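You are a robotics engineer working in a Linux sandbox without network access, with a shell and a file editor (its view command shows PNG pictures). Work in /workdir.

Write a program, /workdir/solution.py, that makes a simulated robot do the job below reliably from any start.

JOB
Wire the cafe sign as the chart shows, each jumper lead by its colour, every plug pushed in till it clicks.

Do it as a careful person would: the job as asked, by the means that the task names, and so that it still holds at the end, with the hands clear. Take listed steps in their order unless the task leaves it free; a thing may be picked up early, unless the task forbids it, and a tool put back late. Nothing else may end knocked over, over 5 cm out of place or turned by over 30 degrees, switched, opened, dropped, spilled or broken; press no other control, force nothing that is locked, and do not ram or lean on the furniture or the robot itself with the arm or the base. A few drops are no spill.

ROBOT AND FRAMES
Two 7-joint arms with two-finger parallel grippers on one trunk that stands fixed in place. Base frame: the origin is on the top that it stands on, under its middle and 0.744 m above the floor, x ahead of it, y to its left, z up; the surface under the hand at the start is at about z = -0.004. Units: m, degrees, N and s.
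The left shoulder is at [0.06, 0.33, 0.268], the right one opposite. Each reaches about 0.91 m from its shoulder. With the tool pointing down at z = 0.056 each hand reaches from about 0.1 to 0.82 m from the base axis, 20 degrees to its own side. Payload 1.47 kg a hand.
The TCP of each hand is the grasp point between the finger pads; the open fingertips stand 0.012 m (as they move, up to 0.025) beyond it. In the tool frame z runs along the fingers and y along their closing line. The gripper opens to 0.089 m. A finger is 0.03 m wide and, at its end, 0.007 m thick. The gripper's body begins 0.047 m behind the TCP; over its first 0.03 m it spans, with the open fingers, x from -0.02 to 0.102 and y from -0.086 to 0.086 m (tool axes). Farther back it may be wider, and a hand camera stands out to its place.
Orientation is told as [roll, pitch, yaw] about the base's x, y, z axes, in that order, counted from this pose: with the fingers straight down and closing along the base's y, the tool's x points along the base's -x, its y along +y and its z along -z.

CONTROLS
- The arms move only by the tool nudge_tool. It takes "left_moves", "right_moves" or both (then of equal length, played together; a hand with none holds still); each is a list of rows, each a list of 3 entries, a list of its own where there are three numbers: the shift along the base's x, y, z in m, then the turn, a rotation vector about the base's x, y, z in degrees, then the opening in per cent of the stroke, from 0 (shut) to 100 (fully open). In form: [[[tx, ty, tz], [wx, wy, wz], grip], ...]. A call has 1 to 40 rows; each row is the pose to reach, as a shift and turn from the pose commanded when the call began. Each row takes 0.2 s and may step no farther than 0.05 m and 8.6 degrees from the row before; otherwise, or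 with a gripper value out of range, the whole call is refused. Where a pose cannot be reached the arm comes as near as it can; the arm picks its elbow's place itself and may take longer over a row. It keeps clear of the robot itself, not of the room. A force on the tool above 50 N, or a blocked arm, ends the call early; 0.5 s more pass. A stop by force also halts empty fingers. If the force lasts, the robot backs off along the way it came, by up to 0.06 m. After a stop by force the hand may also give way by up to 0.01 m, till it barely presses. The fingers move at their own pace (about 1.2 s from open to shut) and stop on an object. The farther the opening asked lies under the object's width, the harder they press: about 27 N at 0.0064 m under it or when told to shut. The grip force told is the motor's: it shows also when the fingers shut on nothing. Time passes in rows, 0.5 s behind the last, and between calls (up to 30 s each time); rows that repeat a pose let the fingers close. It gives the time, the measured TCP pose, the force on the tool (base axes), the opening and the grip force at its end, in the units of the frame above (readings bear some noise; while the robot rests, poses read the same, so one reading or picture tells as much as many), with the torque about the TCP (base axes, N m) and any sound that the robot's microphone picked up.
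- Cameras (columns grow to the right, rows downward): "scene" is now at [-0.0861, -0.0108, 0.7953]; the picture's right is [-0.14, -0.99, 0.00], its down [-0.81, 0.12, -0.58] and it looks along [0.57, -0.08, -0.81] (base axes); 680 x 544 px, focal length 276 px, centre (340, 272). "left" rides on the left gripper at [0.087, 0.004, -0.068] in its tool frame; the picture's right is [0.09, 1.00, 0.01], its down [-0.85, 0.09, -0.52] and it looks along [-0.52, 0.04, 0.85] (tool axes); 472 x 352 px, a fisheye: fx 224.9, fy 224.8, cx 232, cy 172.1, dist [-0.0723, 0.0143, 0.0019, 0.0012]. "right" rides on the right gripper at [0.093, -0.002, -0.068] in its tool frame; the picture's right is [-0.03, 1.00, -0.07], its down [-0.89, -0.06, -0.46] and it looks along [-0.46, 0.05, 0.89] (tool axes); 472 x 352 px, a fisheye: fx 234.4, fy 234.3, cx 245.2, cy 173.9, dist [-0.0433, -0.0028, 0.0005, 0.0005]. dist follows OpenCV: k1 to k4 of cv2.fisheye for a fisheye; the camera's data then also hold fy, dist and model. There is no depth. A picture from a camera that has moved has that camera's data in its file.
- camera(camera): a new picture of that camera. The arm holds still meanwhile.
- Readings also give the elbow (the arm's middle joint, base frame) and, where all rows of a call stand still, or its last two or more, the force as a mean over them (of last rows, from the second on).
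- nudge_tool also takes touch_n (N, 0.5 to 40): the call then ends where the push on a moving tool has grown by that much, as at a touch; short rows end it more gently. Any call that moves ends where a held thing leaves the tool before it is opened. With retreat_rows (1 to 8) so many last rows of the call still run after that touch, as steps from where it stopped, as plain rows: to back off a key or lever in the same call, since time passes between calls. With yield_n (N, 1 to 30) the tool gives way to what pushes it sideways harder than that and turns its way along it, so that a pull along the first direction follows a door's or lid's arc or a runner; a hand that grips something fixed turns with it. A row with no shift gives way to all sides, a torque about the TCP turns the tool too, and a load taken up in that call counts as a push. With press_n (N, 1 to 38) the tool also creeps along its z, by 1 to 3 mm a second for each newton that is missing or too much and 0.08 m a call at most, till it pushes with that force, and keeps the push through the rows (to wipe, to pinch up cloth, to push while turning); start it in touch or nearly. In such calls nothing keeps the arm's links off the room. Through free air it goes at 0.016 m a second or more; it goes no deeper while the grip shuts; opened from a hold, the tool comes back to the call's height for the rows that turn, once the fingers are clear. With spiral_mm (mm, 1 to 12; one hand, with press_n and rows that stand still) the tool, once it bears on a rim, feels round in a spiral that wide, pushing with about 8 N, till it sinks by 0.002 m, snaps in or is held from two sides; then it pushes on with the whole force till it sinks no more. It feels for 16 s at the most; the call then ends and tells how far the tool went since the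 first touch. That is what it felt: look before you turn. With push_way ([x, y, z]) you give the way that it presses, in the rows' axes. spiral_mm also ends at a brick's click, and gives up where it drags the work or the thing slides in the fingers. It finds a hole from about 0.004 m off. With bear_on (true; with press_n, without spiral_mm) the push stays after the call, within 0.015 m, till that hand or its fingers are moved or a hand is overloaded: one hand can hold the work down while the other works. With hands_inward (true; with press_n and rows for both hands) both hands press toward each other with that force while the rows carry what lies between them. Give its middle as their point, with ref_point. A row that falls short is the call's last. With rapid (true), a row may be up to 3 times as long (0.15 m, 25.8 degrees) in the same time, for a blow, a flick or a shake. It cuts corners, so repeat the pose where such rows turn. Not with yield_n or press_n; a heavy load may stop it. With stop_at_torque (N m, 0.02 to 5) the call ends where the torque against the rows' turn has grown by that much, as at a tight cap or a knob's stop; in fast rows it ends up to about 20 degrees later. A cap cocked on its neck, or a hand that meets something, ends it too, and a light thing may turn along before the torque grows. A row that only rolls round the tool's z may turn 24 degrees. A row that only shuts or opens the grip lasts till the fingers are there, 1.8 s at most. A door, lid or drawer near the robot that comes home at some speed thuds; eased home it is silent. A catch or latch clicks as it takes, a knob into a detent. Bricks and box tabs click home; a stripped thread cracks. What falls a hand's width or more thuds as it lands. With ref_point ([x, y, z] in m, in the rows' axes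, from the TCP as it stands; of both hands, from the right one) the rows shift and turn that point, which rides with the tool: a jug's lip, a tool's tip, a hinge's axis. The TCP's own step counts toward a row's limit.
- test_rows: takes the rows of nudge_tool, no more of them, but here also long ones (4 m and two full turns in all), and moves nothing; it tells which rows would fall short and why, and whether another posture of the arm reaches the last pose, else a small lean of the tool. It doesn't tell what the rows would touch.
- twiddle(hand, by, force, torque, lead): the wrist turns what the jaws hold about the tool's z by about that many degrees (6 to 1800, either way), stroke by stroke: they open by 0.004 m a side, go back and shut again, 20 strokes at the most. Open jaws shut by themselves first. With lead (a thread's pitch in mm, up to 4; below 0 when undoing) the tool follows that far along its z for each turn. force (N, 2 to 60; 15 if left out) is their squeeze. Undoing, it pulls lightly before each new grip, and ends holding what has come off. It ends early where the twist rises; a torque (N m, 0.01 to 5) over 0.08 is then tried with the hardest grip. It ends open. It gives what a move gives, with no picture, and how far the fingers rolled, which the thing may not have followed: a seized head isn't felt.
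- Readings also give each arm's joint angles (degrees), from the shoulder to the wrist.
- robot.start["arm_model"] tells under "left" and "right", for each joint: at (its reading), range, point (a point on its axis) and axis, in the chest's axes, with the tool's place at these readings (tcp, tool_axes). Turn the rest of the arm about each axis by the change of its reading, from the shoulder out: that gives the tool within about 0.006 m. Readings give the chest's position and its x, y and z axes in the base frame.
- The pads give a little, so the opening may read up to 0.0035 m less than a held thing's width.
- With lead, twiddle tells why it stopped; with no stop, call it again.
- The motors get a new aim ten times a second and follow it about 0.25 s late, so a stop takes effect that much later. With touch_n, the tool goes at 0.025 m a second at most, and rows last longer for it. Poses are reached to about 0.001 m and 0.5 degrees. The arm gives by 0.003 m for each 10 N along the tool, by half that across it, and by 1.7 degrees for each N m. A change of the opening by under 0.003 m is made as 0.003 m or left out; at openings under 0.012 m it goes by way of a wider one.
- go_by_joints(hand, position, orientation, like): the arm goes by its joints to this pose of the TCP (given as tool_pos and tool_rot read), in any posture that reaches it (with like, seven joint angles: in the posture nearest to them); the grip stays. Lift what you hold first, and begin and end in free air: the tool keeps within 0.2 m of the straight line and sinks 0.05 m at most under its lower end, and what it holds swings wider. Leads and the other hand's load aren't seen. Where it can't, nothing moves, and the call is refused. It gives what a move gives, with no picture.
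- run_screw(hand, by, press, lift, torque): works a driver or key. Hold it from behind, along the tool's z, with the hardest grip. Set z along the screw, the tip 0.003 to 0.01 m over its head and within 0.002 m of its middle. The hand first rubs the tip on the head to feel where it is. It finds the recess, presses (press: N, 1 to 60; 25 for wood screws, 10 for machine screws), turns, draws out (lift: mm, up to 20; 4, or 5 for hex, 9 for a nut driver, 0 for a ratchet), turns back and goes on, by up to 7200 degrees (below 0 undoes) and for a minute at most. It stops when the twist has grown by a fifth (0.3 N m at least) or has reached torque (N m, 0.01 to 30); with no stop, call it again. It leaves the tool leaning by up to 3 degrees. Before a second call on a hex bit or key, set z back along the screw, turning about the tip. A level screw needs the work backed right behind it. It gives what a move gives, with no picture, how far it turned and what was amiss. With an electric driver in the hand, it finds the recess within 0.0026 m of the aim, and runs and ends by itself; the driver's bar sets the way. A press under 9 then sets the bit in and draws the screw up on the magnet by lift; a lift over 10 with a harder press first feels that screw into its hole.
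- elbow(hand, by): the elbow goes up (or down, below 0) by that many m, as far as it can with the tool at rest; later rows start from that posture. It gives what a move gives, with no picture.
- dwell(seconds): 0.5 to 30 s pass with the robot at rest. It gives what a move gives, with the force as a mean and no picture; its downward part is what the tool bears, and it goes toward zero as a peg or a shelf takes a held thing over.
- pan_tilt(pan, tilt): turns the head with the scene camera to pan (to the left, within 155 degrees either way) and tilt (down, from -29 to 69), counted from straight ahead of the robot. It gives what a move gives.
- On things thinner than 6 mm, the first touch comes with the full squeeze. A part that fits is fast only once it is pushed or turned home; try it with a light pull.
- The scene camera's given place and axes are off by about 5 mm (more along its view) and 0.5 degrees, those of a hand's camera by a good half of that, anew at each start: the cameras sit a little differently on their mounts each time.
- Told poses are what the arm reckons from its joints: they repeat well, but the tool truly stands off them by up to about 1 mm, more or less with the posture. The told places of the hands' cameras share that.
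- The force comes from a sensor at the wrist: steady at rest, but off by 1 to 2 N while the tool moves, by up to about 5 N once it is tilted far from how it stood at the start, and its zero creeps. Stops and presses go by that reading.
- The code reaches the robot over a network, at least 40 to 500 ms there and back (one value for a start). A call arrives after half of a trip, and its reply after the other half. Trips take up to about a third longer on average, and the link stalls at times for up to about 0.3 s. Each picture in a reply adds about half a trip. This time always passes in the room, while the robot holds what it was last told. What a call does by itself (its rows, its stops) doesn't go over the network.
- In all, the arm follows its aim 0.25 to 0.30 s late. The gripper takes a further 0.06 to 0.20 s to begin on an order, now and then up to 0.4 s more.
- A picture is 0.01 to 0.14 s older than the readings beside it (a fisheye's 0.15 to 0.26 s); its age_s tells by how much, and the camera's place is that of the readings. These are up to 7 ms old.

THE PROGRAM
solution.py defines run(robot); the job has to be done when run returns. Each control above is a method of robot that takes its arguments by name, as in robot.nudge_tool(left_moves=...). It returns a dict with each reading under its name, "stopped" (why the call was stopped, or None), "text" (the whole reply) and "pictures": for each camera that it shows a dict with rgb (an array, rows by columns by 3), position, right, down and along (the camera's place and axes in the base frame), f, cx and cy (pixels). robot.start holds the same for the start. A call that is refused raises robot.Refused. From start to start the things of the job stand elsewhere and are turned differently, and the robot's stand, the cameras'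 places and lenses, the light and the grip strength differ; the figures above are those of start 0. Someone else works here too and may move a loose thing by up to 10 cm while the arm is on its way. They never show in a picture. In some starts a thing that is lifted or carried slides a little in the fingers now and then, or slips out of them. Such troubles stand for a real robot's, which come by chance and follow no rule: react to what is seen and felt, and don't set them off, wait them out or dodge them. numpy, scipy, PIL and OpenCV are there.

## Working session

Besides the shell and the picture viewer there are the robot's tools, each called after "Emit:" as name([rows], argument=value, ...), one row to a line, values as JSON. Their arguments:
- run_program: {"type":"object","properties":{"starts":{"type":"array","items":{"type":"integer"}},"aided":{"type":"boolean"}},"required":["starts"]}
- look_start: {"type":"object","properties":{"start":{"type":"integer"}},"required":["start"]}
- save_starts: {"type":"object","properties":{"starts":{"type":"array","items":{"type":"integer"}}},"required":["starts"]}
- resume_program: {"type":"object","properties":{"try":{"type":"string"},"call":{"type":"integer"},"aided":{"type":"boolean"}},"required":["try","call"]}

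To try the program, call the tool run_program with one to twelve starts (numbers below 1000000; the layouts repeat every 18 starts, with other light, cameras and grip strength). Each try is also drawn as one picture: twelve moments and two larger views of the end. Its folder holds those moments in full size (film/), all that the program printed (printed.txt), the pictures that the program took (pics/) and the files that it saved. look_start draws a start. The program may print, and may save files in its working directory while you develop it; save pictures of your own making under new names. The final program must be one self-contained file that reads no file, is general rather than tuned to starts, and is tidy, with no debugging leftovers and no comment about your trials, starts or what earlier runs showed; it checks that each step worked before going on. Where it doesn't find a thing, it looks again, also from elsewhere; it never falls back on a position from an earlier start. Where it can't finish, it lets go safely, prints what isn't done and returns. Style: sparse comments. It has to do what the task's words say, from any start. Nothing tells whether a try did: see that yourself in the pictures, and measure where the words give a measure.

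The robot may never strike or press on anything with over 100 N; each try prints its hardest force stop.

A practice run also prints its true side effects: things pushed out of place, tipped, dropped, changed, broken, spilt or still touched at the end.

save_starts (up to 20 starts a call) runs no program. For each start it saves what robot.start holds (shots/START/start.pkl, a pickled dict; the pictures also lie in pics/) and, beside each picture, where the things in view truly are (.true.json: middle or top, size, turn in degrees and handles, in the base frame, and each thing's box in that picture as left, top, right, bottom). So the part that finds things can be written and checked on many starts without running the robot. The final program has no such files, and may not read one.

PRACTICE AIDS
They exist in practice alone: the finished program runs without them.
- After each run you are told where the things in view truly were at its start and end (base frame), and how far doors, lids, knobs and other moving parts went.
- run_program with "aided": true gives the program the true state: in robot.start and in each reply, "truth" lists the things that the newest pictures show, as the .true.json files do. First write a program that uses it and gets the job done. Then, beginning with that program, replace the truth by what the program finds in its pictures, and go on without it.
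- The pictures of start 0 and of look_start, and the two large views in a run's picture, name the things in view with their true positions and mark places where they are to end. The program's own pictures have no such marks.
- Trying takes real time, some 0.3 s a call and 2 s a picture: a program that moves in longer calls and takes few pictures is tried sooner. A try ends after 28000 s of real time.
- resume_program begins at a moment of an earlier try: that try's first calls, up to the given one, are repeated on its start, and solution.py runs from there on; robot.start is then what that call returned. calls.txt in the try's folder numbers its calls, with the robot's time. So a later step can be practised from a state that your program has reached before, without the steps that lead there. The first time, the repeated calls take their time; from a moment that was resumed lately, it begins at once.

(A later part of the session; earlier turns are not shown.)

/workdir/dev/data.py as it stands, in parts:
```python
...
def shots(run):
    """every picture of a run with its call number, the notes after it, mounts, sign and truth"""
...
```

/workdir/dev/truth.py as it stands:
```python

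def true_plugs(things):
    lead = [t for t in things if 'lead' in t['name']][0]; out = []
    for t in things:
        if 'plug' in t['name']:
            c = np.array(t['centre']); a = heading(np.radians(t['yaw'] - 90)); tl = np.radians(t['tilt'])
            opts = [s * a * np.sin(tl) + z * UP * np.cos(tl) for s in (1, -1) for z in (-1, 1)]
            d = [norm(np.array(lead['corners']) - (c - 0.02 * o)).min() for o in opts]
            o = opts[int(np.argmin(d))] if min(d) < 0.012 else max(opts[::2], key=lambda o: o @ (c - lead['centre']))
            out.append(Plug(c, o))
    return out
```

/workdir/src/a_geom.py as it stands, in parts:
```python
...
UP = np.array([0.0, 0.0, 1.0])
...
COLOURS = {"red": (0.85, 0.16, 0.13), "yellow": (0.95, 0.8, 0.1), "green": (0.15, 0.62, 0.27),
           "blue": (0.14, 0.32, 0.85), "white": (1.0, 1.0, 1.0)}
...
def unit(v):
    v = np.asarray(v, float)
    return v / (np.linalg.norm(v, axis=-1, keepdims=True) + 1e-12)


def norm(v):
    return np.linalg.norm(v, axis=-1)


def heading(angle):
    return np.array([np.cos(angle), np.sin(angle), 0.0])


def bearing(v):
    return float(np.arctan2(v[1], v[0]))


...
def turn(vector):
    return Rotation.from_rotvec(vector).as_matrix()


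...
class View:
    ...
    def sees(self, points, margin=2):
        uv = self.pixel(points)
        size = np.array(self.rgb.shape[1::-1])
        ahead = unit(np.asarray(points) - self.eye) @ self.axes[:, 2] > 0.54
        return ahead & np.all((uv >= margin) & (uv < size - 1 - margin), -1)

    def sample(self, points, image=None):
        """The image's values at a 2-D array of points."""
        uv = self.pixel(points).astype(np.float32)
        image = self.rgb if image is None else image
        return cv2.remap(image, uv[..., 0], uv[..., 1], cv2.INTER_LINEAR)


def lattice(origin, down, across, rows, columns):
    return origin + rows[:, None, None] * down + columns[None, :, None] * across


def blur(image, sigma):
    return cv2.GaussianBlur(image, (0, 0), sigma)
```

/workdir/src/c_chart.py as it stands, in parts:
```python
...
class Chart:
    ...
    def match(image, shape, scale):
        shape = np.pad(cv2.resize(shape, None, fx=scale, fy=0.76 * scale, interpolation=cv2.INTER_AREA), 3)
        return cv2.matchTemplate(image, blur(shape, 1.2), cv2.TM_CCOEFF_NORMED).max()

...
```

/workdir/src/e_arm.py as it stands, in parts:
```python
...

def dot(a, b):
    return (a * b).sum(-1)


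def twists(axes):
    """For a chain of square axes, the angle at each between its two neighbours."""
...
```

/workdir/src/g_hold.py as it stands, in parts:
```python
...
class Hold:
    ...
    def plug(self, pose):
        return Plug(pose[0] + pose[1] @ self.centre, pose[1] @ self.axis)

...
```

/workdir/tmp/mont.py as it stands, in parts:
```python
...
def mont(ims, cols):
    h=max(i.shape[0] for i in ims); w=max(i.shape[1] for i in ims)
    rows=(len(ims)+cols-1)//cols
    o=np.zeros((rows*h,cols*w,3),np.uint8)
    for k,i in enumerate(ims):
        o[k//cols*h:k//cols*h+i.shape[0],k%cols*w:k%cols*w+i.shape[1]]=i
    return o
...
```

```bash
cd /workdir && cat > src/d_plug.py <<'E'


# ---------------------------------------------------------------- the plugs

PLUG_HALF, PIN_TIP = 0.0062, 0.021
ROUNDING = 0.0015
BODY = np.array([PLUG_HALF, PLUG_HALF, 0.0117]) - ROUNDING
# Along the axis, half width, weight and whether it has the lead's colour: pin, sleeve and cable.
ROUND_PARTS = np.array([(0.0160, 0.0020, 0.6, 0), (0.0190, 0.0019, 0.6, 0), (-0.0160, 0.0034, 1, 1),
                        (-0.0200, 0.0027, 1, 1), (-0.0245, 0.0020, 0.7, 1)])
CHROMA = np.array([1, -0.5 + 0.866j, -0.5 - 0.866j], np.complex64)


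class Plug:
    """The middle of a plug's body, the way its pin points and how well the pictures bear that out."""

    def __init__(self, centre, axis, flat=None, score=0.0):
        self.centre, self.axis, self.flat, self.score = np.array(centre, float), unit(axis), flat, score


def ramp(value, start, end):
    return np.clip((value - start) / (end - start), 0, 1)


def tint(rgb, colour):
    """How much each pixel looks like a lead of this colour."""
    bright = rgb.max(-1)
    chroma = rgb @ CHROMA / (bright + 10)
    if colour == "white":
        return ramp(abs(chroma), 0.3, 0.13) * ramp(bright, 45, 130)
    share = chroma / (COLOURS[colour] @ CHROMA / max(COLOURS[colour]))
    return ramp(abs(share), 0.15, 0.85) * ramp(abs(np.angle(share)), 0.55, 0.2)


class Sighting:
    """A picture made ready to be compared with plugs of one colour."""

    def __init__(self, view, colour):
        self.view, self.layers = view, {}
        self.tint = np.float32(tint(blur(view.rgb, 0.5), colour))

    def layer(self, width):
        if width not in self.layers:
            level = np.sqrt(blur(self.view.rgb, 0.55 * width) + 10) / 6
            chroma = 1.5 * (level @ CHROMA)
            self.layers[width] = np.float32(np.dstack([level.mean(-1), chroma.real, chroma.imag, blur(self.tint, 0.45 * width)]))
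        return self.layers[width]

    def outline(self, centres, frames):
        """Points round the plugs as the camera sees them, with their outward normals, weights and colouring."""
        normals = np.cross(unit(centres - self.view.eye)[:, None], frames)
        lengths, normals = norm(normals), unit(normals)
        flanks = np.sign(np.round(normals @ np.swapaxes(frames, 1, 2), 6)) * BODY @ frames + ROUNDING * normals
        axis, across = frames[:, 2], normals[:, 2]
        parts = [(PIN_TIP * axis, axis, 0.6 * lengths[:, 2], 0)]
        for side in (1, -1):
            parts += [(side * flanks[:, 2] + t * axis, side * across, lengths[:, 2], 1) for t in np.linspace(-0.008, 0.008, 5)]
            parts += [(t * axis + side * r * across, side * across, weight * lengths[:, 2], dyed) for t, r, weight, dyed in ROUND_PARTS]
            for i, t in itertools.product((0, 1), (-0.0042, 0, 0.0042)):
                point = side * flanks[:, i] + t * frames[:, i]
                free = ramp(abs(dot(point, across)) + 0.0025 * (dot(point, axis) > 0), 0.002, 0.005)
                parts.append((point, side * normals[:, i], lengths[:, i] * free, 1))
        points, normals, weights, dyed = zip(*parts)
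        return centres[:, None] + np.stack(points, 1), np.stack(normals, 1), np.stack(weights, 1), np.array(dyed), across

    def score(self, centres, frames, slack):
        """How well plugs in these poses match, give or take the slack."""
        points, normals, weights, dyed, across = self.outline(centres, frames)
        pixel = norm(centres[0] - self.view.eye) / self.view.focal[0]
        width = max(round(slack / pixel), 1)
        layer, step = self.layer(width), max(slack, 0.9 * pixel) * normals
        jump = self.view.sample(points - step, layer) - self.view.sample(points + step, layer)
        edge = dot(jump[..., :3], jump[..., :3]) ** 0.75
        rim = dot(weights, 0.7 * edge / (edge + 0.05) + 0.8 * dyed * jump[..., 3]) / weights.sum(1)
        spots = np.array(list(itertools.product((-0.0065, -0.0022, 0.0022, 0.0065), (-0.003, 0.003))))
        face = self.view.sample(centres[:, None] + spots @ np.stack([frames[:, 2], across], 1), layer)
        rough = norm(face[:, 2:, :3] - face[:, :-2, :3]).mean(1)
        return (rim - 1.5 * rough) * ramp(face[..., 3].mean(1), 0.1, 0.45) * self.view.sees(centres, 8)


def agreement(sightings, centres, frames, slack=0.0):
    parts = np.array_split(np.arange(len(centres)), 1 + len(centres) // 4000)
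    return np.concatenate([np.mean([s.score(centres[part], frames[part], slack) for s in sightings], 0) for part in parts])


def plug_frames(axes, flats):
    """Rows of two side normals and the axis."""
    flats = unit(flats - axes * dot(flats, axes)[..., None])
    return np.stack([flats, np.cross(axes, flats), axes], -2)


def fit_plug(sightings, centre, frame, doubt, rounds=14):
    """The best matching plug near this pose; doubt tells how unlikely poses are in themselves."""
    random = np.random.default_rng(0)
    mean, spread = np.zeros(6), np.diag([0.0025] * 3 + [0.16, 0.16, 0.45]) ** 2
    for slack in 0.002 * 0.8 ** np.arange(rounds):
        tries = random.multivariate_normal(mean, spread, 260)
        tries[0] = mean
        centres = centre + tries[:, :3]
        frames = turn(-tries[:, 3:] * UP) @ turn(-tries[:, 3:] * (1, 1, 0)) @ frame
        scores = agreement(sightings, centres, frames, slack) - doubt(centres, frames)
        best = tries[np.argsort(-scores)[:26]]
        spread = 0.3 * spread + 0.7 * (best - mean).T @ (best - mean) / len(best)
        mean = best.mean(0)
    return Plug(centres[0], frames[0, 2], frames[0, 0], scores[0])


def find_plugs(sightings, places, frames, doubt, most):
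    """The plugs that match best near any of these places in any of these attitudes."""
    centres, frames = np.repeat(places, len(frames), 0), np.tile(frames, (len(places), 1, 1))
    scores = agreement(sightings, centres, frames, 0.0028) - doubt(centres, frames)
    plugs = []
    for _ in range(most):
        k = scores.argmax()
        plugs.append(fit_plug(sightings, centres[k], frames[k], doubt))
        scores[(norm(centres - centres[k]) < 0.012) & (frames[:, 2] @ frames[k, 2] > 0.5)] = -np.inf
    plugs.sort(key=lambda plug: -plug.score)
    return [plug for k, plug in enumerate(plugs) if all(norm(plug.centre - other.centre) > 0.012 for other in plugs[:k])]


def find_hanging(sightings, place):
    steps = np.arange(-11, 12) * 0.004
    places = np.array([p for p in itertools.product(steps, steps, steps[4:-4]) if norm(p) < 0.045]) + place
    axes = unit([0.27 * heading(angle) - UP for angle in np.radians(range(0, 360, 60))] + [-UP])

    def doubt(centres, frames):
        return 0.03 * (norm(centres - place) / 0.04) ** 2 + 0.1 * (1 + frames[:, 2, 2])

    return find_plugs(sightings, places, plug_frames(axes, heading(0.4)), doubt, 5)[0]


def find_lying(sightings, place, reach, ground):
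    """The plugs within reach of a place; ground gives the height of what lies under points."""
    steps = np.arange(-reach, reach, 0.003)
    grid = lattice(place, *np.eye(3)[:2], steps, steps)
    grid[..., 2] = ground(grid) + PLUG_HALF
    view = sightings[-1].view
    dye = view.sample(grid, sightings[-1].tint) * view.sees(grid, 8)
    edges = ndimage.gaussian_gradient_magnitude(view.sample(grid), (0.5, 0.5, 0)).max(-1)
    places = grid[(blur(dye, 0.9) > 0.3) & (ndimage.maximum_filter(edges, 5) > 4)]
    if not len(places):
        return []

    def doubt(centres, frames):
        height = centres[:, 2] - ground(centres) - PLUG_HALF
        return 0.03 * np.log1p((height / 0.002) ** 2 + (frames[:, 2, 2] / 0.12) ** 2 + (frames[:, :2, 2].prod(1) / 0.3) ** 2)

    axes = np.array([heading(angle) for angle in np.radians(range(0, 360, 15))])
    return find_plugs(sightings, places, plug_frames(axes, UP), doubt, 8)
E
python3 - <<'E'
import re
s=open('/workdir/src/e_arm.py').read(); d='''def dot(a, b):
    return (a * b).sum(-1)


'''
open('/workdir/src/e_arm.py','w').write(s.replace(d,''))
s=open('/workdir/src/a_geom.py').read(); open('/workdir/src/a_geom.py','w').write(s.replace('def heading',d+'def heading'))
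E
cat > dev/t_hang.py <<'E'
exec(open('/workdir/dev/data.py').read())
def crop(s,p,k=5,r=32):
    c=s.view.pixel(p.centre); M=np.array([[k,0,k*(r-c[0])],[0,k,k*(r-c[1])]]); im=cv2.warpAffine(s.view.rgb[...,::-1],M,(2*r*k,2*r*k),flags=cv2.INTER_CUBIC).clip(0,255).astype(np.uint8)
    pts,_,w,_,_=s.outline(p.centre[None],plug_frames(p.axis[None],p.flat))
    for q in s.view.pixel(pts[0][w[0]>.2]): cv2.circle(im,tuple((M@[*q,1]).round().astype(int).tolist()),1,(255,0,255),-1)
    return im
if __name__=='__main__':
  ims=[]
  for run in sys.argv[1:]:
    S=shots(run)
    for k,s in enumerate(S):
        m=s['notes'] and re.match(r'hang (\w+) 2 (\[.*?\])',s['notes'][0])
        if m:
            c=m[1]; place=np.array(eval(m[2])); t=min([t for t in S[k+1]['truth'] if t['name']==c+' jumper plug'],key=lambda t:norm(t['centre']-place)); o=[]
            for n in (1,2):
                sg=[Sighting(view(x),c) for x in S[k-1:k+n]]; t0=time.time(); p=find_hanging(sg,place)
                o.append(f"{(1000*(p.centre-t['centre'])).round(1)} t{np.degrees(np.arccos(-p.axis[2])):.1f} r{(np.degrees(bearing(p.flat))-t['yaw']+45)%90-45:.0f} s{p.score:.2f}")
            print(run[-7:],c,s['hand'][0],t['tilt'],*o,f'{time.time()-t0:.1f}s'); ims+=[crop(x,p,3) for x in sg]
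  cv2.imwrite('tmp/a.png',mont(ims,6))
E
python3 dev/t_hang.py runs/017_*
```

```text
_start0 red l 15 [-0.7 -1.   0.9] t15.2 r-23 s0.94 [-0.8 -1.1  0.7] t14.5 r-17 s0.96 1.8s
_start0 red r 19 [-0.4  0.6  0.9] t20.4 r16 s0.84 [-0.6  0.8  0.8] t21.4 r-4 s0.81 1.9s
start13 red l 6 [ 0.   0.4 -0.6] t5.4 r37 s0.86 [-0.5 -0.6  0.3] t7.0 r-8 s0.76 1.9s
start13 red r 19 [-0.   0.2  0.1] t18.9 r-5 s0.79 [ 0.   0.5 -0.1] t19.4 r-6 s0.78 2.0s
start13 yellow r 4 [-0.1  1.2  0.2] t4.3 r4 s0.74 [-0.   0.8  0.2] t5.1 r8 s0.72 1.7s
start13 yellow l 15 [1.8 1.3 1.6] t15.6 r1 s0.74 [1.4 1.3 1. ] t16.4 r0 s0.68 1.9s
_start6 red l 3 [ 0.4 -0.1  0.6] t3.0 r3 s0.91 [ 0.5 -0.5  0.4] t3.3 r7 s0.91 1.9s
_start6 red r 16 [ 0.3 -0.3 -0. ] t16.7 r21 s0.97 [ 0.2 -0.2 -0.2] t16.6 r5 s0.91 1.8s
_start6 yellow r 4 [ 0.8  0.1 -0.2] t3.0 r-15 s0.74 [ 0.8  0.8 -0. ] t2.8 r1 s0.75 2.0s
_start6 yellow l 15 [ 0.6 -1.2 -0.2] t15.6 r4 s0.77 [ 0.6 -1.2 -0.2] t15.9 r3 s0.76 2.0s
```

```bash
cd /workdir && ls -la . src dev && wc -l src/*.py && cat build.sh && cat src/a_geom.py src/b_sign.py
```

```text
.:
total 100
drwxr-xr-x 11 agent agent  4096 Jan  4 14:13 .
drwxr-xr-x 22 root  root   4096 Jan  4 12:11 ..
drwxr-xr-x  2 agent agent  4096 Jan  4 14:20 __pycache__
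-rwxr-xr-x  1 agent agent   152 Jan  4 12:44 build.sh
drwxr-xr-x  2 agent agent  4096 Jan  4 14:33 dev
drwxr-xr-x  3 agent agent  4096 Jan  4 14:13 old
drwxr-xr-x  2 agent agent  4096 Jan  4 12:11 pics
drwxr-xr-x 37 agent agent  4096 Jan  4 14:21 runs
drwxr-xr-x 20 agent agent  4096 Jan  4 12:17 shots
-rw-r--r--  1 agent agent 52675 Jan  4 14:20 solution.py
drwxr-xr-x  2 agent agent  4096 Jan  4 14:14 src
drwxr-xr-x  3 agent agent  4096 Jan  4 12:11 start0
drwxr-xr-x  2 agent agent  4096 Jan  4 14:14 tmp

dev:
total 120
drwxr-xr-x  2 agent agent 4096 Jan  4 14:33 .
drwxr-xr-x 11 agent agent 4096 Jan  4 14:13 ..
-rw-r--r--  1 agent agent 1512 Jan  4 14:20 aid.py
-rw-r--r--  1 agent agent 2157 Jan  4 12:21 base.py
-rwxr-xr-x  1 agent agent  339 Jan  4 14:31 brief.sh
-rw-r--r--  1 agent agent 2139 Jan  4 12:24 cam.py
-rw-r--r--  1 agent agent 1362 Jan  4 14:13 data.py
-rw-r--r--  1 agent agent  834 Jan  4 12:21 e1.py
-rw-r--r--  1 agent agent 1738 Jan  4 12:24 e2.py
-rw-r--r--  1 agent agent 1584 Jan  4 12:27 e3.py
-rw-r--r--  1 agent agent  904 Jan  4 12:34 e4.py
-rw-r--r--  1 agent agent  776 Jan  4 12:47 e5.py
-rw-r--r--  1 agent agent 1158 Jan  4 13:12 e6.py
-rw-r--r--  1 agent agent 1209 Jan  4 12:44 fake.py
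-rw-r--r--  1 agent agent 2530 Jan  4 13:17 hooks.py
-rw-r--r--  1 agent agent 1122 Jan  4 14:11 inhand.py
-rw-r--r--  1 agent agent  837 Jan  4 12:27 kin0.py
-rw-r--r--  1 agent agent  730 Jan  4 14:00 landings.py
-rw-r--r--  1 agent agent  449 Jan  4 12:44 ld.py
-rw-r--r--  1 agent agent  504 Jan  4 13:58 moves.py
-rw-r--r--  1 agent agent  289 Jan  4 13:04 resume.py
-rw-r--r--  1 agent agent 1150 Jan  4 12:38 t_coarse.py
-rw-r--r--  1 agent agent  918 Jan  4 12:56 t_cost.py
-rw-r--r--  1 agent agent 1163 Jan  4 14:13 t_hand.py
-rw-r--r--  1 agent agent 1282 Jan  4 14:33 t_hang.py
-rw-r--r--  1 agent agent 1523 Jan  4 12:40 t_ik.py
-rw-r--r--  1 agent agent 1019 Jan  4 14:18 t_plan.py
-rw-r--r--  1 agent agent  884 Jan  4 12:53 t_survey.py
-rwxr-xr-x  1 agent agent  273 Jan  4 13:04 tr.sh
-rw-r--r--  1 agent agent  602 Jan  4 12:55 truth.py

src:
total 80
drwxr-xr-x  2 agent agent  4096 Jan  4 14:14 .
drwxr-xr-x 11 agent agent  4096 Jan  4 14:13 ..
-rw-r--r--  1 agent agent  4315 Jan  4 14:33 a_geom.py
-rw-r--r--  1 agent agent  5577 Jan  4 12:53 b_sign.py
-rw-r--r--  1 agent agent  4816 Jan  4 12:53 c_chart.py
-rw-r--r--  1 agent agent  7728 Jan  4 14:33 d_plug.py
-rw-r--r--  1 agent agent  8356 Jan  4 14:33 e_arm.py
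-rw-r--r--  1 agent agent  9515 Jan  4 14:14 f_rig.py
-rw-r--r--  1 agent agent  3442 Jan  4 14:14 g_hold.py
-rw-r--r--  1 agent agent 11650 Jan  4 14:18 h_job.py
  135 src/a_geom.py
  121 src/b_sign.py
   93 src/c_chart.py
  149 src/d_plug.py
  160 src/e_arm.py
  183 src/f_rig.py
   79 src/g_hold.py
  236 src/h_job.py
 1156 total
#!/bin/bash
# usage: build.sh [extra dev files...]
cd /workdir; cat src/*.py "$@" > solution.py; python3 -m py_compile solution.py && wc -l solution.py
"""Wires the cafe sign with its jumper leads, as the chart shows."""
import itertools

import cv2
import numpy as np
from PIL import Image, ImageDraw, ImageFont
from scipy import ndimage
from scipy.optimize import least_squares, linear_sum_assignment, minimize
from scipy.spatial.transform import Rotation

HANDS = ("left", "right")
SIDE = {"left": 1.0, "right": -1.0}
OTHER = {"left": "right", "right": "left"}
UP = np.array([0.0, 0.0, 1.0])
TOOL_DOWN = np.diag([-1.0, 1.0, -1.0])
STROKE = 0.0888
COLOURS = {"red": (0.85, 0.16, 0.13), "yellow": (0.95, 0.8, 0.1), "green": (0.15, 0.62, 0.27),
           "blue": (0.14, 0.32, 0.85), "white": (1.0, 1.0, 1.0)}


class Trouble(Exception):
    """A step that didn't work."""


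# ---------------------------------------------------------------- geometry

def unit(v):
    v = np.asarray(v, float)
    return v / (np.linalg.norm(v, axis=-1, keepdims=True) + 1e-12)


def norm(v):
    return np.linalg.norm(v, axis=-1)


def dot(a, b):
    return (a * b).sum(-1)


def heading(angle):
    return np.array([np.cos(angle), np.sin(angle), 0.0])


def bearing(v):
    return float(np.arctan2(v[1], v[0]))


def wrap(angle):
    return (angle + np.pi) % (2 * np.pi) - np.pi


def turn(vector):
    return Rotation.from_rotvec(vector).as_matrix()


def turn_vector(matrix):
    return Rotation.from_matrix(matrix).as_rotvec()


def tool_axes(azimuth, tilt):
    """The tool with its camera side to the azimuth and its fingers tilted that way."""
    way = heading(azimuth)
    x = way * np.cos(tilt) + UP * np.sin(tilt)
    z = way * np.sin(tilt) - UP * np.cos(tilt)
    return np.column_stack([x, np.cross(z, x), z])


def box_distance(points, box):
    centre, axes, half = box
    out = np.abs((points - centre) @ axes) - half
    return norm(np.maximum(out, 0)) + np.minimum(out.max(-1), 0)


class View:
    """A picture with its camera's place."""

    def __init__(self, picture):
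        self.rgb = np.asarray(picture["rgb"], np.float32)
        self.eye = np.array(picture["position"], float)
        axes = np.column_stack([picture[k] for k in ("right", "down", "along")])
        self.axes = Rotation.from_matrix(axes).as_matrix()
        self.told = (self.eye, self.axes)
        self.focal = np.array([picture["f"], picture.get("fy", picture["f"])], float)
        self.centre = np.array([picture["cx"], picture["cy"]], float)
        self.dist = picture.get("dist")

    def remount(self, error):
        eye, axes = self.told
        self.eye = eye + axes @ error[:3]
        self.axes = axes @ turn(error[3:])
        return self

    def _stretch(self, angle):
        k, a = self.dist, angle * angle
        return 1 + a * (k[0] + a * (k[1] + a * (k[2] + a * k[3])))

    def pixel(self, points):
        c = (np.asarray(points, float) - self.eye) @ self.axes
        if self.dist is None:
            scale = 1 / np.maximum(c[..., 2], 1e-3)
        else:
            off = np.hypot(c[..., 0], c[..., 1]) + 1e-12
            angle = np.minimum(np.arctan2(off, c[..., 2]), 1.5)
            scale = angle * self._stretch(angle) / off
        return self.centre + self.focal * c[..., :2] * scale[..., None]

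    def ray(self, pixels):
        xy = (np.asarray(pixels, float) - self.centre) / self.focal
        off = norm(xy)[..., None] + 1e-12
        angle = np.arctan(off)
        if self.dist is not None:
            for _ in range(12):
                angle = np.minimum(off / self._stretch(angle), 1.5)
        return np.concatenate([np.sin(angle) * xy / off, np.cos(angle)], -1) @ self.axes.T

    def sees(self, points, margin=2):
        uv = self.pixel(points)
        size = np.array(self.rgb.shape[1::-1])
        ahead = unit(np.asarray(points) - self.eye) @ self.axes[:, 2] > 0.54
        return ahead & np.all((uv >= margin) & (uv < size - 1 - margin), -1)

    def sample(self, points, image=None):
        """The image's values at a 2-D array of points."""
        uv = self.pixel(points).astype(np.float32)
        image = self.rgb if image is None else image
        return cv2.remap(image, uv[..., 0], uv[..., 1], cv2.INTER_LINEAR)


def lattice(origin, down, across, rows, columns):
    return origin + rows[:, None, None] * down + columns[None, :, None] * across


def blur(image, sigma):
    return cv2.GaussianBlur(image, (0, 0), sigma)


# ---------------------------------------------------------------- the sign

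LETTER_ROW = {"C": -0.1296, "A": -0.0432, "F": 0.0432, "E": 0.1296}
FLASHER_ROW = {"IN": -0.0600, "1": -0.0149, "2": 0.0236, "3": 0.0620, "4": 0.1005}
SOCKETS = {"SUPPLY": (0.0470, -0.1396, 0),
           **{"FLASHER " + name: (0.0709, v, 0) for name, v in FLASHER_ROW.items()},
           **{"LETTER " + name: (-0.0300, v, 0) for name, v in LETTER_ROW.items()}}
SIGN_HEIGHT = 0.0475
# Lowest and highest corner in the sign's frame.
BLOCKS = {"base": ((-0.139, -0.182, -SIGN_HEIGHT), (0.139, 0.182, -0.030)),
          "letters": ((-0.129, -0.167, -SIGN_HEIGHT), (-0.012, 0.167, 0)),
          "flasher": ((0.042, -0.084, -SIGN_HEIGHT), (0.113, 0.121, 0)),
          "supply": ((0.022, -0.171, -SIGN_HEIGHT), (0.127, -0.104, 0))}


class Sign:
    """The sign's board: the middle of its top, its turn and its size."""

    def __init__(self, origin, yaw, scale=1.0):
        self.origin, self.yaw, self.scale = np.array(origin, float), yaw, scale
        self.axes = turn(yaw * UP)

    def place(self, local):
        return self.origin + self.scale * np.asarray(local, float) @ self.axes.T

    def local(self, point):
        return (point - self.origin) @ self.axes / self.scale

    def socket(self, name):
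        return self.place(SOCKETS[name])

    def boxes(self):
        return [(self.place(np.add(low, high) / 2), self.axes, self.scale * np.subtract(high, low) / 2)
                for low, high in BLOCKS.values()]


def sign_shade(u, v):
    """How light the sign's top is at these places of its frame."""
    def within(name):
        low, high = BLOCKS[name]
        return (u > low[0]) & (u < high[0]) & (v > low[1]) & (v < high[1])

    shade = np.full(u.shape, 0.2, np.float32)
    shade[within("flasher")] = 0.8
    shade[within("supply")] = 0.7
    for middle in LETTER_ROW.values():
        shade[(abs(u + 0.087) < 0.040) & (abs(v - middle) < 0.0355)] = 1.0
        shade[(abs(u + 0.087) < 0.031) & (abs(v - middle) < 0.014)] = 0.45
        shade[np.hypot(u + 0.030, v - middle) < 0.009] = 0.9
    return shade


def find_sign(view, table=-0.005):
    """The sign's rough place in one picture, and how well it matches."""
    step = 0.003
    best = (-1.0, None)
    pattern = sign_shade(*np.meshgrid(np.arange(-45, 42) * step, np.arange(-58, 59) * step, indexing="ij"))
    pattern = blur(pattern, 0.8)
    rows, columns = np.arange(-105, 106) * step, np.arange(-150, 151) * step
    for yaw in np.radians(np.arange(-36, 36.1, 1.5)):
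        grid = lattice(np.array([0.48, 0, table + SIGN_HEIGHT]), heading(yaw), heading(yaw + np.pi / 2), rows, columns)
        match = cv2.matchTemplate(view.sample(grid).min(-1), pattern, cv2.TM_CCOEFF_NORMED)
        _, score, _, (j, i) = cv2.minMaxLoc(match)
        if score > best[0]:
            best = (score, Sign(grid[i + 45, j + 58], yaw))
    return best[1], best[0]



def dark_dots(view, sign):
    """The places of hole-sized dark dots in the plane of the sign's top."""
    step = 0.0006
    grid = lattice(sign.origin, *sign.axes.T[:2], np.arange(-0.15, 0.19, step), np.arange(-0.26, 0.26, step))
    disc = blur(np.float32(np.hypot(*np.mgrid[-11:12, -11:12]) * step > 0.003), 1.6)
    match = cv2.matchTemplate(np.pad(view.sample(grid).mean(-1), 11, "edge"), disc, cv2.TM_CCOEFF_NORMED)
    i, j = np.nonzero(((match == ndimage.maximum_filter(match, 9)) & (match > 0.6) & view.sees(grid, 6))[1:-1, 1:-1])
    i, j = i + 1, j + 1
    dots = grid[i, j]
    for (di, dj), axis in zip(((1, 0), (0, 1)), sign.axes.T):
        before, after = match[i - di, j - dj], match[i + di, j + dj]
        dots += np.outer(step * (after - before) / (4 * match[i, j] - 2 * before - 2 * after + 1e-9), axis)
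    return dots


def spot_holes(view, sign):
    """The pixels of the sockets' holes that a picture shows, by name."""
    dots = dark_dots(view, sign)
    if len(dots) < 5:
        return {}
    rays = sign.place(list(SOCKETS.values())) - view.eye
    due = view.eye + rays * (dots[0, 2] - view.eye[2]) / rays[:, 2:]
    seen, due = dots @ (1, 1j, 0), due @ (1, 1j, 0)
    best = (0, None, None)
    for a, b in itertools.combinations(due, 2):
        stretch = (seen[None, :] - seen[:, None]) / (b - a)
        for i, j in zip(*np.nonzero(abs(stretch - 1) < 0.13)):
            miss = abs((seen[i] + stretch[i, j] * (due - a))[:, None] - seen)
            score = np.maximum(1 - (miss.min(1) / 0.003) ** 2, 0).sum()
            if score > best[0]:
                best = (score, miss.argmin(1), miss.min(1))
    if best[0] < 4.5:
        return {}
    return {name: view.pixel(dots[k]) for name, k, miss in zip(SOCKETS, *best[1:]) if miss < 0.0025}


def fit_sign(sign, sightings):
    """The sign's place and the error of a camera's mount, from that camera's views and their holes."""
    def moved(x):
        return Sign(sign.origin + x[:3], sign.yaw + x[3], sign.scale + x[4])

    def misses(x):
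        rows = [x / np.array([0.02] * 3 + [0.05] * 2 + [0.003] * 3 + [0.006] * 3 + [0.0002] * 3 * len(sightings))]
        for (view, holes), sag in zip(sightings, x[11:].reshape(-1, 3)):
            places = moved(x).place([SOCKETS[name] for name in holes]) + sag
            rows.append((view.remount(x[5:11]).pixel(places) - list(holes.values())).ravel() / 0.15)
        return np.concatenate(rows)

    fit = least_squares(misses, np.zeros(11 + 3 * len(sightings)), x_scale=0.003)
    fit = least_squares(misses, fit.x, x_scale=0.003, loss="soft_l1", f_scale=2)
    return moved(fit.x), fit.x[5:11], np.abs(fit.x[11:]).max()
```

```bash
cd /workdir && cat src/c_chart.py src/d_plug.py
```

```text
# ---------------------------------------------------------------- the chart

CHART_WIDTH, CHART_HEIGHT, CHART_DEPTH, CHART_LEAN = 0.42, 0.30, 0.19, np.radians(29)


class Chart:
    """The chart's panel: the middle of its lower edge and its turn."""

    def __init__(self, origin, yaw):
        self.origin, self.yaw = np.array(origin, float), yaw
        self.ahead, self.across = heading(yaw), heading(yaw + np.pi / 2)
        self.rise = UP * np.cos(CHART_LEAN) - self.ahead * np.sin(CHART_LEAN)

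    def place(self, across, up):
        return self.origin + across * self.across + up * self.rise

    def boxes(self):
        panel = np.column_stack([self.across, self.rise, np.cross(self.across, self.rise)])
        return [(self.place(0, CHART_HEIGHT / 2), panel, np.array([CHART_WIDTH / 2, CHART_HEIGHT / 2, 0.004])),
                (self.origin - 0.15 * self.ahead + 0.1 * UP, turn(self.yaw * UP), np.array([0.04, 0.14, 0.1]))]


def find_chart(view, table=-0.005):
    """The chart's rough place from its outline as the head sees it, and the outline's strength."""
    shade = blur(np.log(view.rgb.min(-1) + 25), 1.0)
    slopes = [cv2.Sobel(shade, cv2.CV_32F, 1, 0) / 8, cv2.Sobel(shade, cv2.CV_32F, 0, 1) / 8]
    spots = np.array(list(itertools.product(np.arange(0.19, 0.38, 0.004), np.arange(-0.18, 0.18, 0.004), [table])))
    along = np.linspace(0.04, 0.96, 16)[:, None]
    best = (-1.0, None)
    for yaw in np.radians(np.arange(-30, 30.1, 1.0)):
        shape = Chart([0, 0, 0], yaw)
        top, foot = shape.place(0, CHART_HEIGHT), -CHART_DEPTH * shape.ahead
        half = shape.across * CHART_WIDTH / 2
        score = 0
        for a, b in ((top - half, top + half), (top + half, half), (-half, top - half), (half, -half),
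                     (foot - half, foot + half)):
            points = spots[:, None] + a + along * (b - a)
            way = unit(view.pixel(spots + b) - view.pixel(spots + a))
            gx, gy = (view.sample(points, s) for s in slopes)
            score = score + np.abs(np.clip(gx * way[:, 1:] - gy * way[:, :1], -0.1, 0.1).mean(1))
        if score.max() > best[0]:
            best = (score.max(), Chart(spots[score.argmax()], yaw))
    return best[1], best[0]



def lettering(text):
    sheet = Image.new("L", (900, 140))
    ImageDraw.Draw(sheet).text((10, 5), text, 255, ImageFont.load_default(100), stroke_width=3)
    return np.float32(sheet.crop(sheet.getbbox()))


def likeness(ink, name):
    """How well the ink of a box on the chart, at 2 pixels a millimetre, spells a name."""
    def match(image, shape, scale):
        shape = np.pad(cv2.resize(shape, None, fx=scale, fy=0.76 * scale, interpolation=cv2.INTER_AREA), 3)
        return cv2.matchTemplate(image, blur(shape, 1.2), cv2.TM_CCOEFF_NORMED).max()

    whole, last = lettering(name), lettering(name[-1])
    scales = np.array([206, 214, 222]) / whole.shape[1]
    return max(match(ink, whole, s) for s in scales) + max(match(ink[:, -54:], last, s) for s in scales)


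def read_chart(view, chart):
    """The chart's rows as (colour, socket, socket)."""
    rows, columns = np.arange(0.265, 0.03, -0.001), np.arange(-0.11, 0.11, 0.001)
    middle = view.sample(lattice(chart.origin, chart.rise, chart.across, rows, columns))
    middle /= np.percentile(middle, 70, (0, 1))
    labels, count = ndimage.label(ndimage.binary_opening(np.ptp(middle, axis=-1) > 0.22, np.ones((4, 4))))
    bars = [np.nonzero(labels == k + 1) for k in range(count)]
    bars = [(i, j) for i, j in bars if 115 < np.ptp(j) < 155]
    colours, drawn, seen = ["white"] * 5, [], []
    for i, j in bars:
        row = int(np.clip(round((0.236 - rows[i].mean()) / 0.0435), 0, 4))
        colours[row] = min(COLOURS, key=lambda name: norm(np.median(middle[i, j], 0) - COLOURS[name]))
        line = np.polyfit(columns[j], rows[i], 1)
        for end, across in ((-0.067, columns[j].min()), (0.067, columns[j].max())):
            drawn.append((end, -0.0435 * row, 1))
            seen.append(chart.place(across, np.polyval(line, across)))
    if set(colours) != set(COLOURS):
        raise Trouble("the chart's colours can't be made out")
    across, up, origin = np.linalg.lstsq(drawn, seen)[0]
    scores = []
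    for row, side in itertools.product(range(5), (-1, 1)):
        box = origin + 0.131 * side * across + (0.0065 - 0.0435 * row) * up
        ink = -view.sample(lattice(box, up, across, np.arange(26, -27, -1) / 2000, np.arange(-120, 121) / 2000)).mean(-1)
        scores.append([likeness(ink, name) for name in SOCKETS])
    order = linear_sum_assignment(scores, maximize=True)[1]
    if min(score[k] for score, k in zip(scores, order)) < 0.9:
        raise Trouble("the chart's words can't be made out")
    names = [list(SOCKETS)[k] for k in order]
    return list(zip(colours, names[::2], names[1::2]))


# ---------------------------------------------------------------- the plugs

PLUG_HALF, PIN_TIP = 0.0062, 0.021
ROUNDING = 0.0015
BODY = np.array([PLUG_HALF, PLUG_HALF, 0.0117]) - ROUNDING
# Along the axis, half width, weight and whether it has the lead's colour: pin, sleeve and cable.
ROUND_PARTS = np.array([(0.0160, 0.0020, 0.6, 0), (0.0190, 0.0019, 0.6, 0), (-0.0160, 0.0034, 1, 1),
                        (-0.0200, 0.0027, 1, 1), (-0.0245, 0.0020, 0.7, 1)])
CHROMA = np.array([1, -0.5 + 0.866j, -0.5 - 0.866j], np.complex64)


class Plug:
    """The middle of a plug's body, the way its pin points and how well the pictures bear that out."""

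    def __init__(self, centre, axis, flat=None, score=0.0):
        self.centre, self.axis, self.flat, self.score = np.array(centre, float), unit(axis), flat, score


def ramp(value, start, end):
    return np.clip((value - start) / (end - start), 0, 1)


def tint(rgb, colour):
    """How much each pixel looks like a lead of this colour."""
    bright = rgb.max(-1)
    chroma = rgb @ CHROMA / (bright + 10)
    if colour == "white":
        return ramp(abs(chroma), 0.3, 0.13) * ramp(bright, 45, 130)
    share = chroma / (COLOURS[colour] @ CHROMA / max(COLOURS[colour]))
    return ramp(abs(share), 0.15, 0.85) * ramp(abs(np.angle(share)), 0.55, 0.2)


class Sighting:
    """A picture made ready to be compared with plugs of one colour."""

    def __init__(self, view, colour):
        self.view, self.layers = view, {}
        self.tint = np.float32(tint(blur(view.rgb, 0.5), colour))

    def layer(self, width):
        if width not in self.layers:
            level = np.sqrt(blur(self.view.rgb, 0.55 * width) + 10) / 6
            chroma = 1.5 * (level @ CHROMA)
            self.layers[width] = np.float32(np.dstack([level.mean(-1), chroma.real, chroma.imag, blur(self.tint, 0.45 * width)]))
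        return self.layers[width]

    def outline(self, centres, frames):
        """Points round the plugs as the camera sees them, with their outward normals, weights and colouring."""
        normals = np.cross(unit(centres - self.view.eye)[:, None], frames)
        lengths, normals = norm(normals), unit(normals)
        flanks = np.sign(np.round(normals @ np.swapaxes(frames, 1, 2), 6)) * BODY @ frames + ROUNDING * normals
        axis, across = frames[:, 2], normals[:, 2]
        parts = [(PIN_TIP * axis, axis, 0.6 * lengths[:, 2], 0)]
        for side in (1, -1):
            parts += [(side * flanks[:, 2] + t * axis, side * across, lengths[:, 2], 1) for t in np.linspace(-0.008, 0.008, 5)]
            parts += [(t * axis + side * r * across, side * across, weight * lengths[:, 2], dyed) for t, r, weight, dyed in ROUND_PARTS]
            for i, t in itertools.product((0, 1), (-0.0042, 0, 0.0042)):
                point = side * flanks[:, i] + t * frames[:, i]
                free = ramp(abs(dot(point, across)) + 0.0025 * (dot(point, axis) > 0), 0.002, 0.005)
                parts.append((point, side * normals[:, i], lengths[:, i] * free, 1))
        points, normals, weights, dyed = zip(*parts)
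        return centres[:, None] + np.stack(points, 1), np.stack(normals, 1), np.stack(weights, 1), np.array(dyed), across

    def score(self, centres, frames, slack):
        """How well plugs in these poses match, give or take the slack."""
        points, normals, weights, dyed, across = self.outline(centres, frames)
        pixel = norm(centres[0] - self.view.eye) / self.view.focal[0]
        width = max(round(slack / pixel), 1)
        layer, step = self.layer(width), max(slack, 0.9 * pixel) * normals
        jump = self.view.sample(points - step, layer) - self.view.sample(points + step, layer)
        edge = dot(jump[..., :3], jump[..., :3]) ** 0.75
        rim = dot(weights, 0.7 * edge / (edge + 0.05) + 0.8 * dyed * jump[..., 3]) / weights.sum(1)
        spots = np.array(list(itertools.product((-0.0065, -0.0022, 0.0022, 0.0065), (-0.003, 0.003))))
        face = self.view.sample(centres[:, None] + spots @ np.stack([frames[:, 2], across], 1), layer)
        rough = norm(face[:, 2:, :3] - face[:, :-2, :3]).mean(1)
        return (rim - 1.5 * rough) * ramp(face[..., 3].mean(1), 0.1, 0.45) * self.view.sees(centres, 8)


def agreement(sightings, centres, frames, slack=0.0):
    parts = np.array_split(np.arange(len(centres)), 1 + len(centres) // 4000)
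    return np.concatenate([np.mean([s.score(centres[part], frames[part], slack) for s in sightings], 0) for part in parts])


def plug_frames(axes, flats):
    """Rows of two side normals and the axis."""
    flats = unit(flats - axes * dot(flats, axes)[..., None])
    return np.stack([flats, np.cross(axes, flats), axes], -2)


def fit_plug(sightings, centre, frame, doubt, rounds=14):
    """The best matching plug near this pose; doubt tells how unlikely poses are in themselves."""
    random = np.random.default_rng(0)
    mean, spread = np.zeros(6), np.diag([0.0025] * 3 + [0.16, 0.16, 0.45]) ** 2
    for slack in 0.002 * 0.8 ** np.arange(rounds):
        tries = random.multivariate_normal(mean, spread, 260)
        tries[0] = mean
        centres = centre + tries[:, :3]
        frames = turn(-tries[:, 3:] * UP) @ turn(-tries[:, 3:] * (1, 1, 0)) @ frame
        scores = agreement(sightings, centres, frames, slack) - doubt(centres, frames)
        best = tries[np.argsort(-scores)[:26]]
        spread = 0.3 * spread + 0.7 * (best - mean).T @ (best - mean) / len(best)
        mean = best.mean(0)
    return Plug(centres[0], frames[0, 2], frames[0, 0], scores[0])


def find_plugs(sightings, places, frames, doubt, most):
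    """The plugs that match best near any of these places in any of these attitudes."""
    centres, frames = np.repeat(places, len(frames), 0), np.tile(frames, (len(places), 1, 1))
    scores = agreement(sightings, centres, frames, 0.0028) - doubt(centres, frames)
    plugs = []
    for _ in range(most):
        k = scores.argmax()
        plugs.append(fit_plug(sightings, centres[k], frames[k], doubt))
        scores[(norm(centres - centres[k]) < 0.012) & (frames[:, 2] @ frames[k, 2] > 0.5)] = -np.inf
    plugs.sort(key=lambda plug: -plug.score)
    return [plug for k, plug in enumerate(plugs) if all(norm(plug.centre - other.centre) > 0.012 for other in plugs[:k])]


def find_hanging(sightings, place):
    steps = np.arange(-11, 12) * 0.004
    places = np.array([p for p in itertools.product(steps, steps, steps[4:-4]) if norm(p) < 0.045]) + place
    axes = unit([0.27 * heading(angle) - UP for angle in np.radians(range(0, 360, 60))] + [-UP])

    def doubt(centres, frames):
        return 0.03 * (norm(centres - place) / 0.04) ** 2 + 0.1 * (1 + frames[:, 2, 2])

    return find_plugs(sightings, places, plug_frames(axes, heading(0.4)), doubt, 5)[0]


def find_lying(sightings, place, reach, ground):
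    """The plugs within reach of a place; ground gives the height of what lies under points."""
    steps = np.arange(-reach, reach, 0.003)
    grid = lattice(place, *np.eye(3)[:2], steps, steps)
    grid[..., 2] = ground(grid) + PLUG_HALF
    view = sightings[-1].view
    dye = view.sample(grid, sightings[-1].tint) * view.sees(grid, 8)
    edges = ndimage.gaussian_gradient_magnitude(view.sample(grid), (0.5, 0.5, 0)).max(-1)
    places = grid[(blur(dye, 0.9) > 0.3) & (ndimage.maximum_filter(edges, 5) > 4)]
    if not len(places):
        return []

    def doubt(centres, frames):
        height = centres[:, 2] - ground(centres) - PLUG_HALF
        return 0.03 * np.log1p((height / 0.002) ** 2 + (frames[:, 2, 2] / 0.12) ** 2 + (frames[:, :2, 2].prod(1) / 0.3) ** 2)

    axes = np.array([heading(angle) for angle in np.radians(range(0, 360, 15))])
    return find_plugs(sightings, places, plug_frames(axes, UP), doubt, 8)
```

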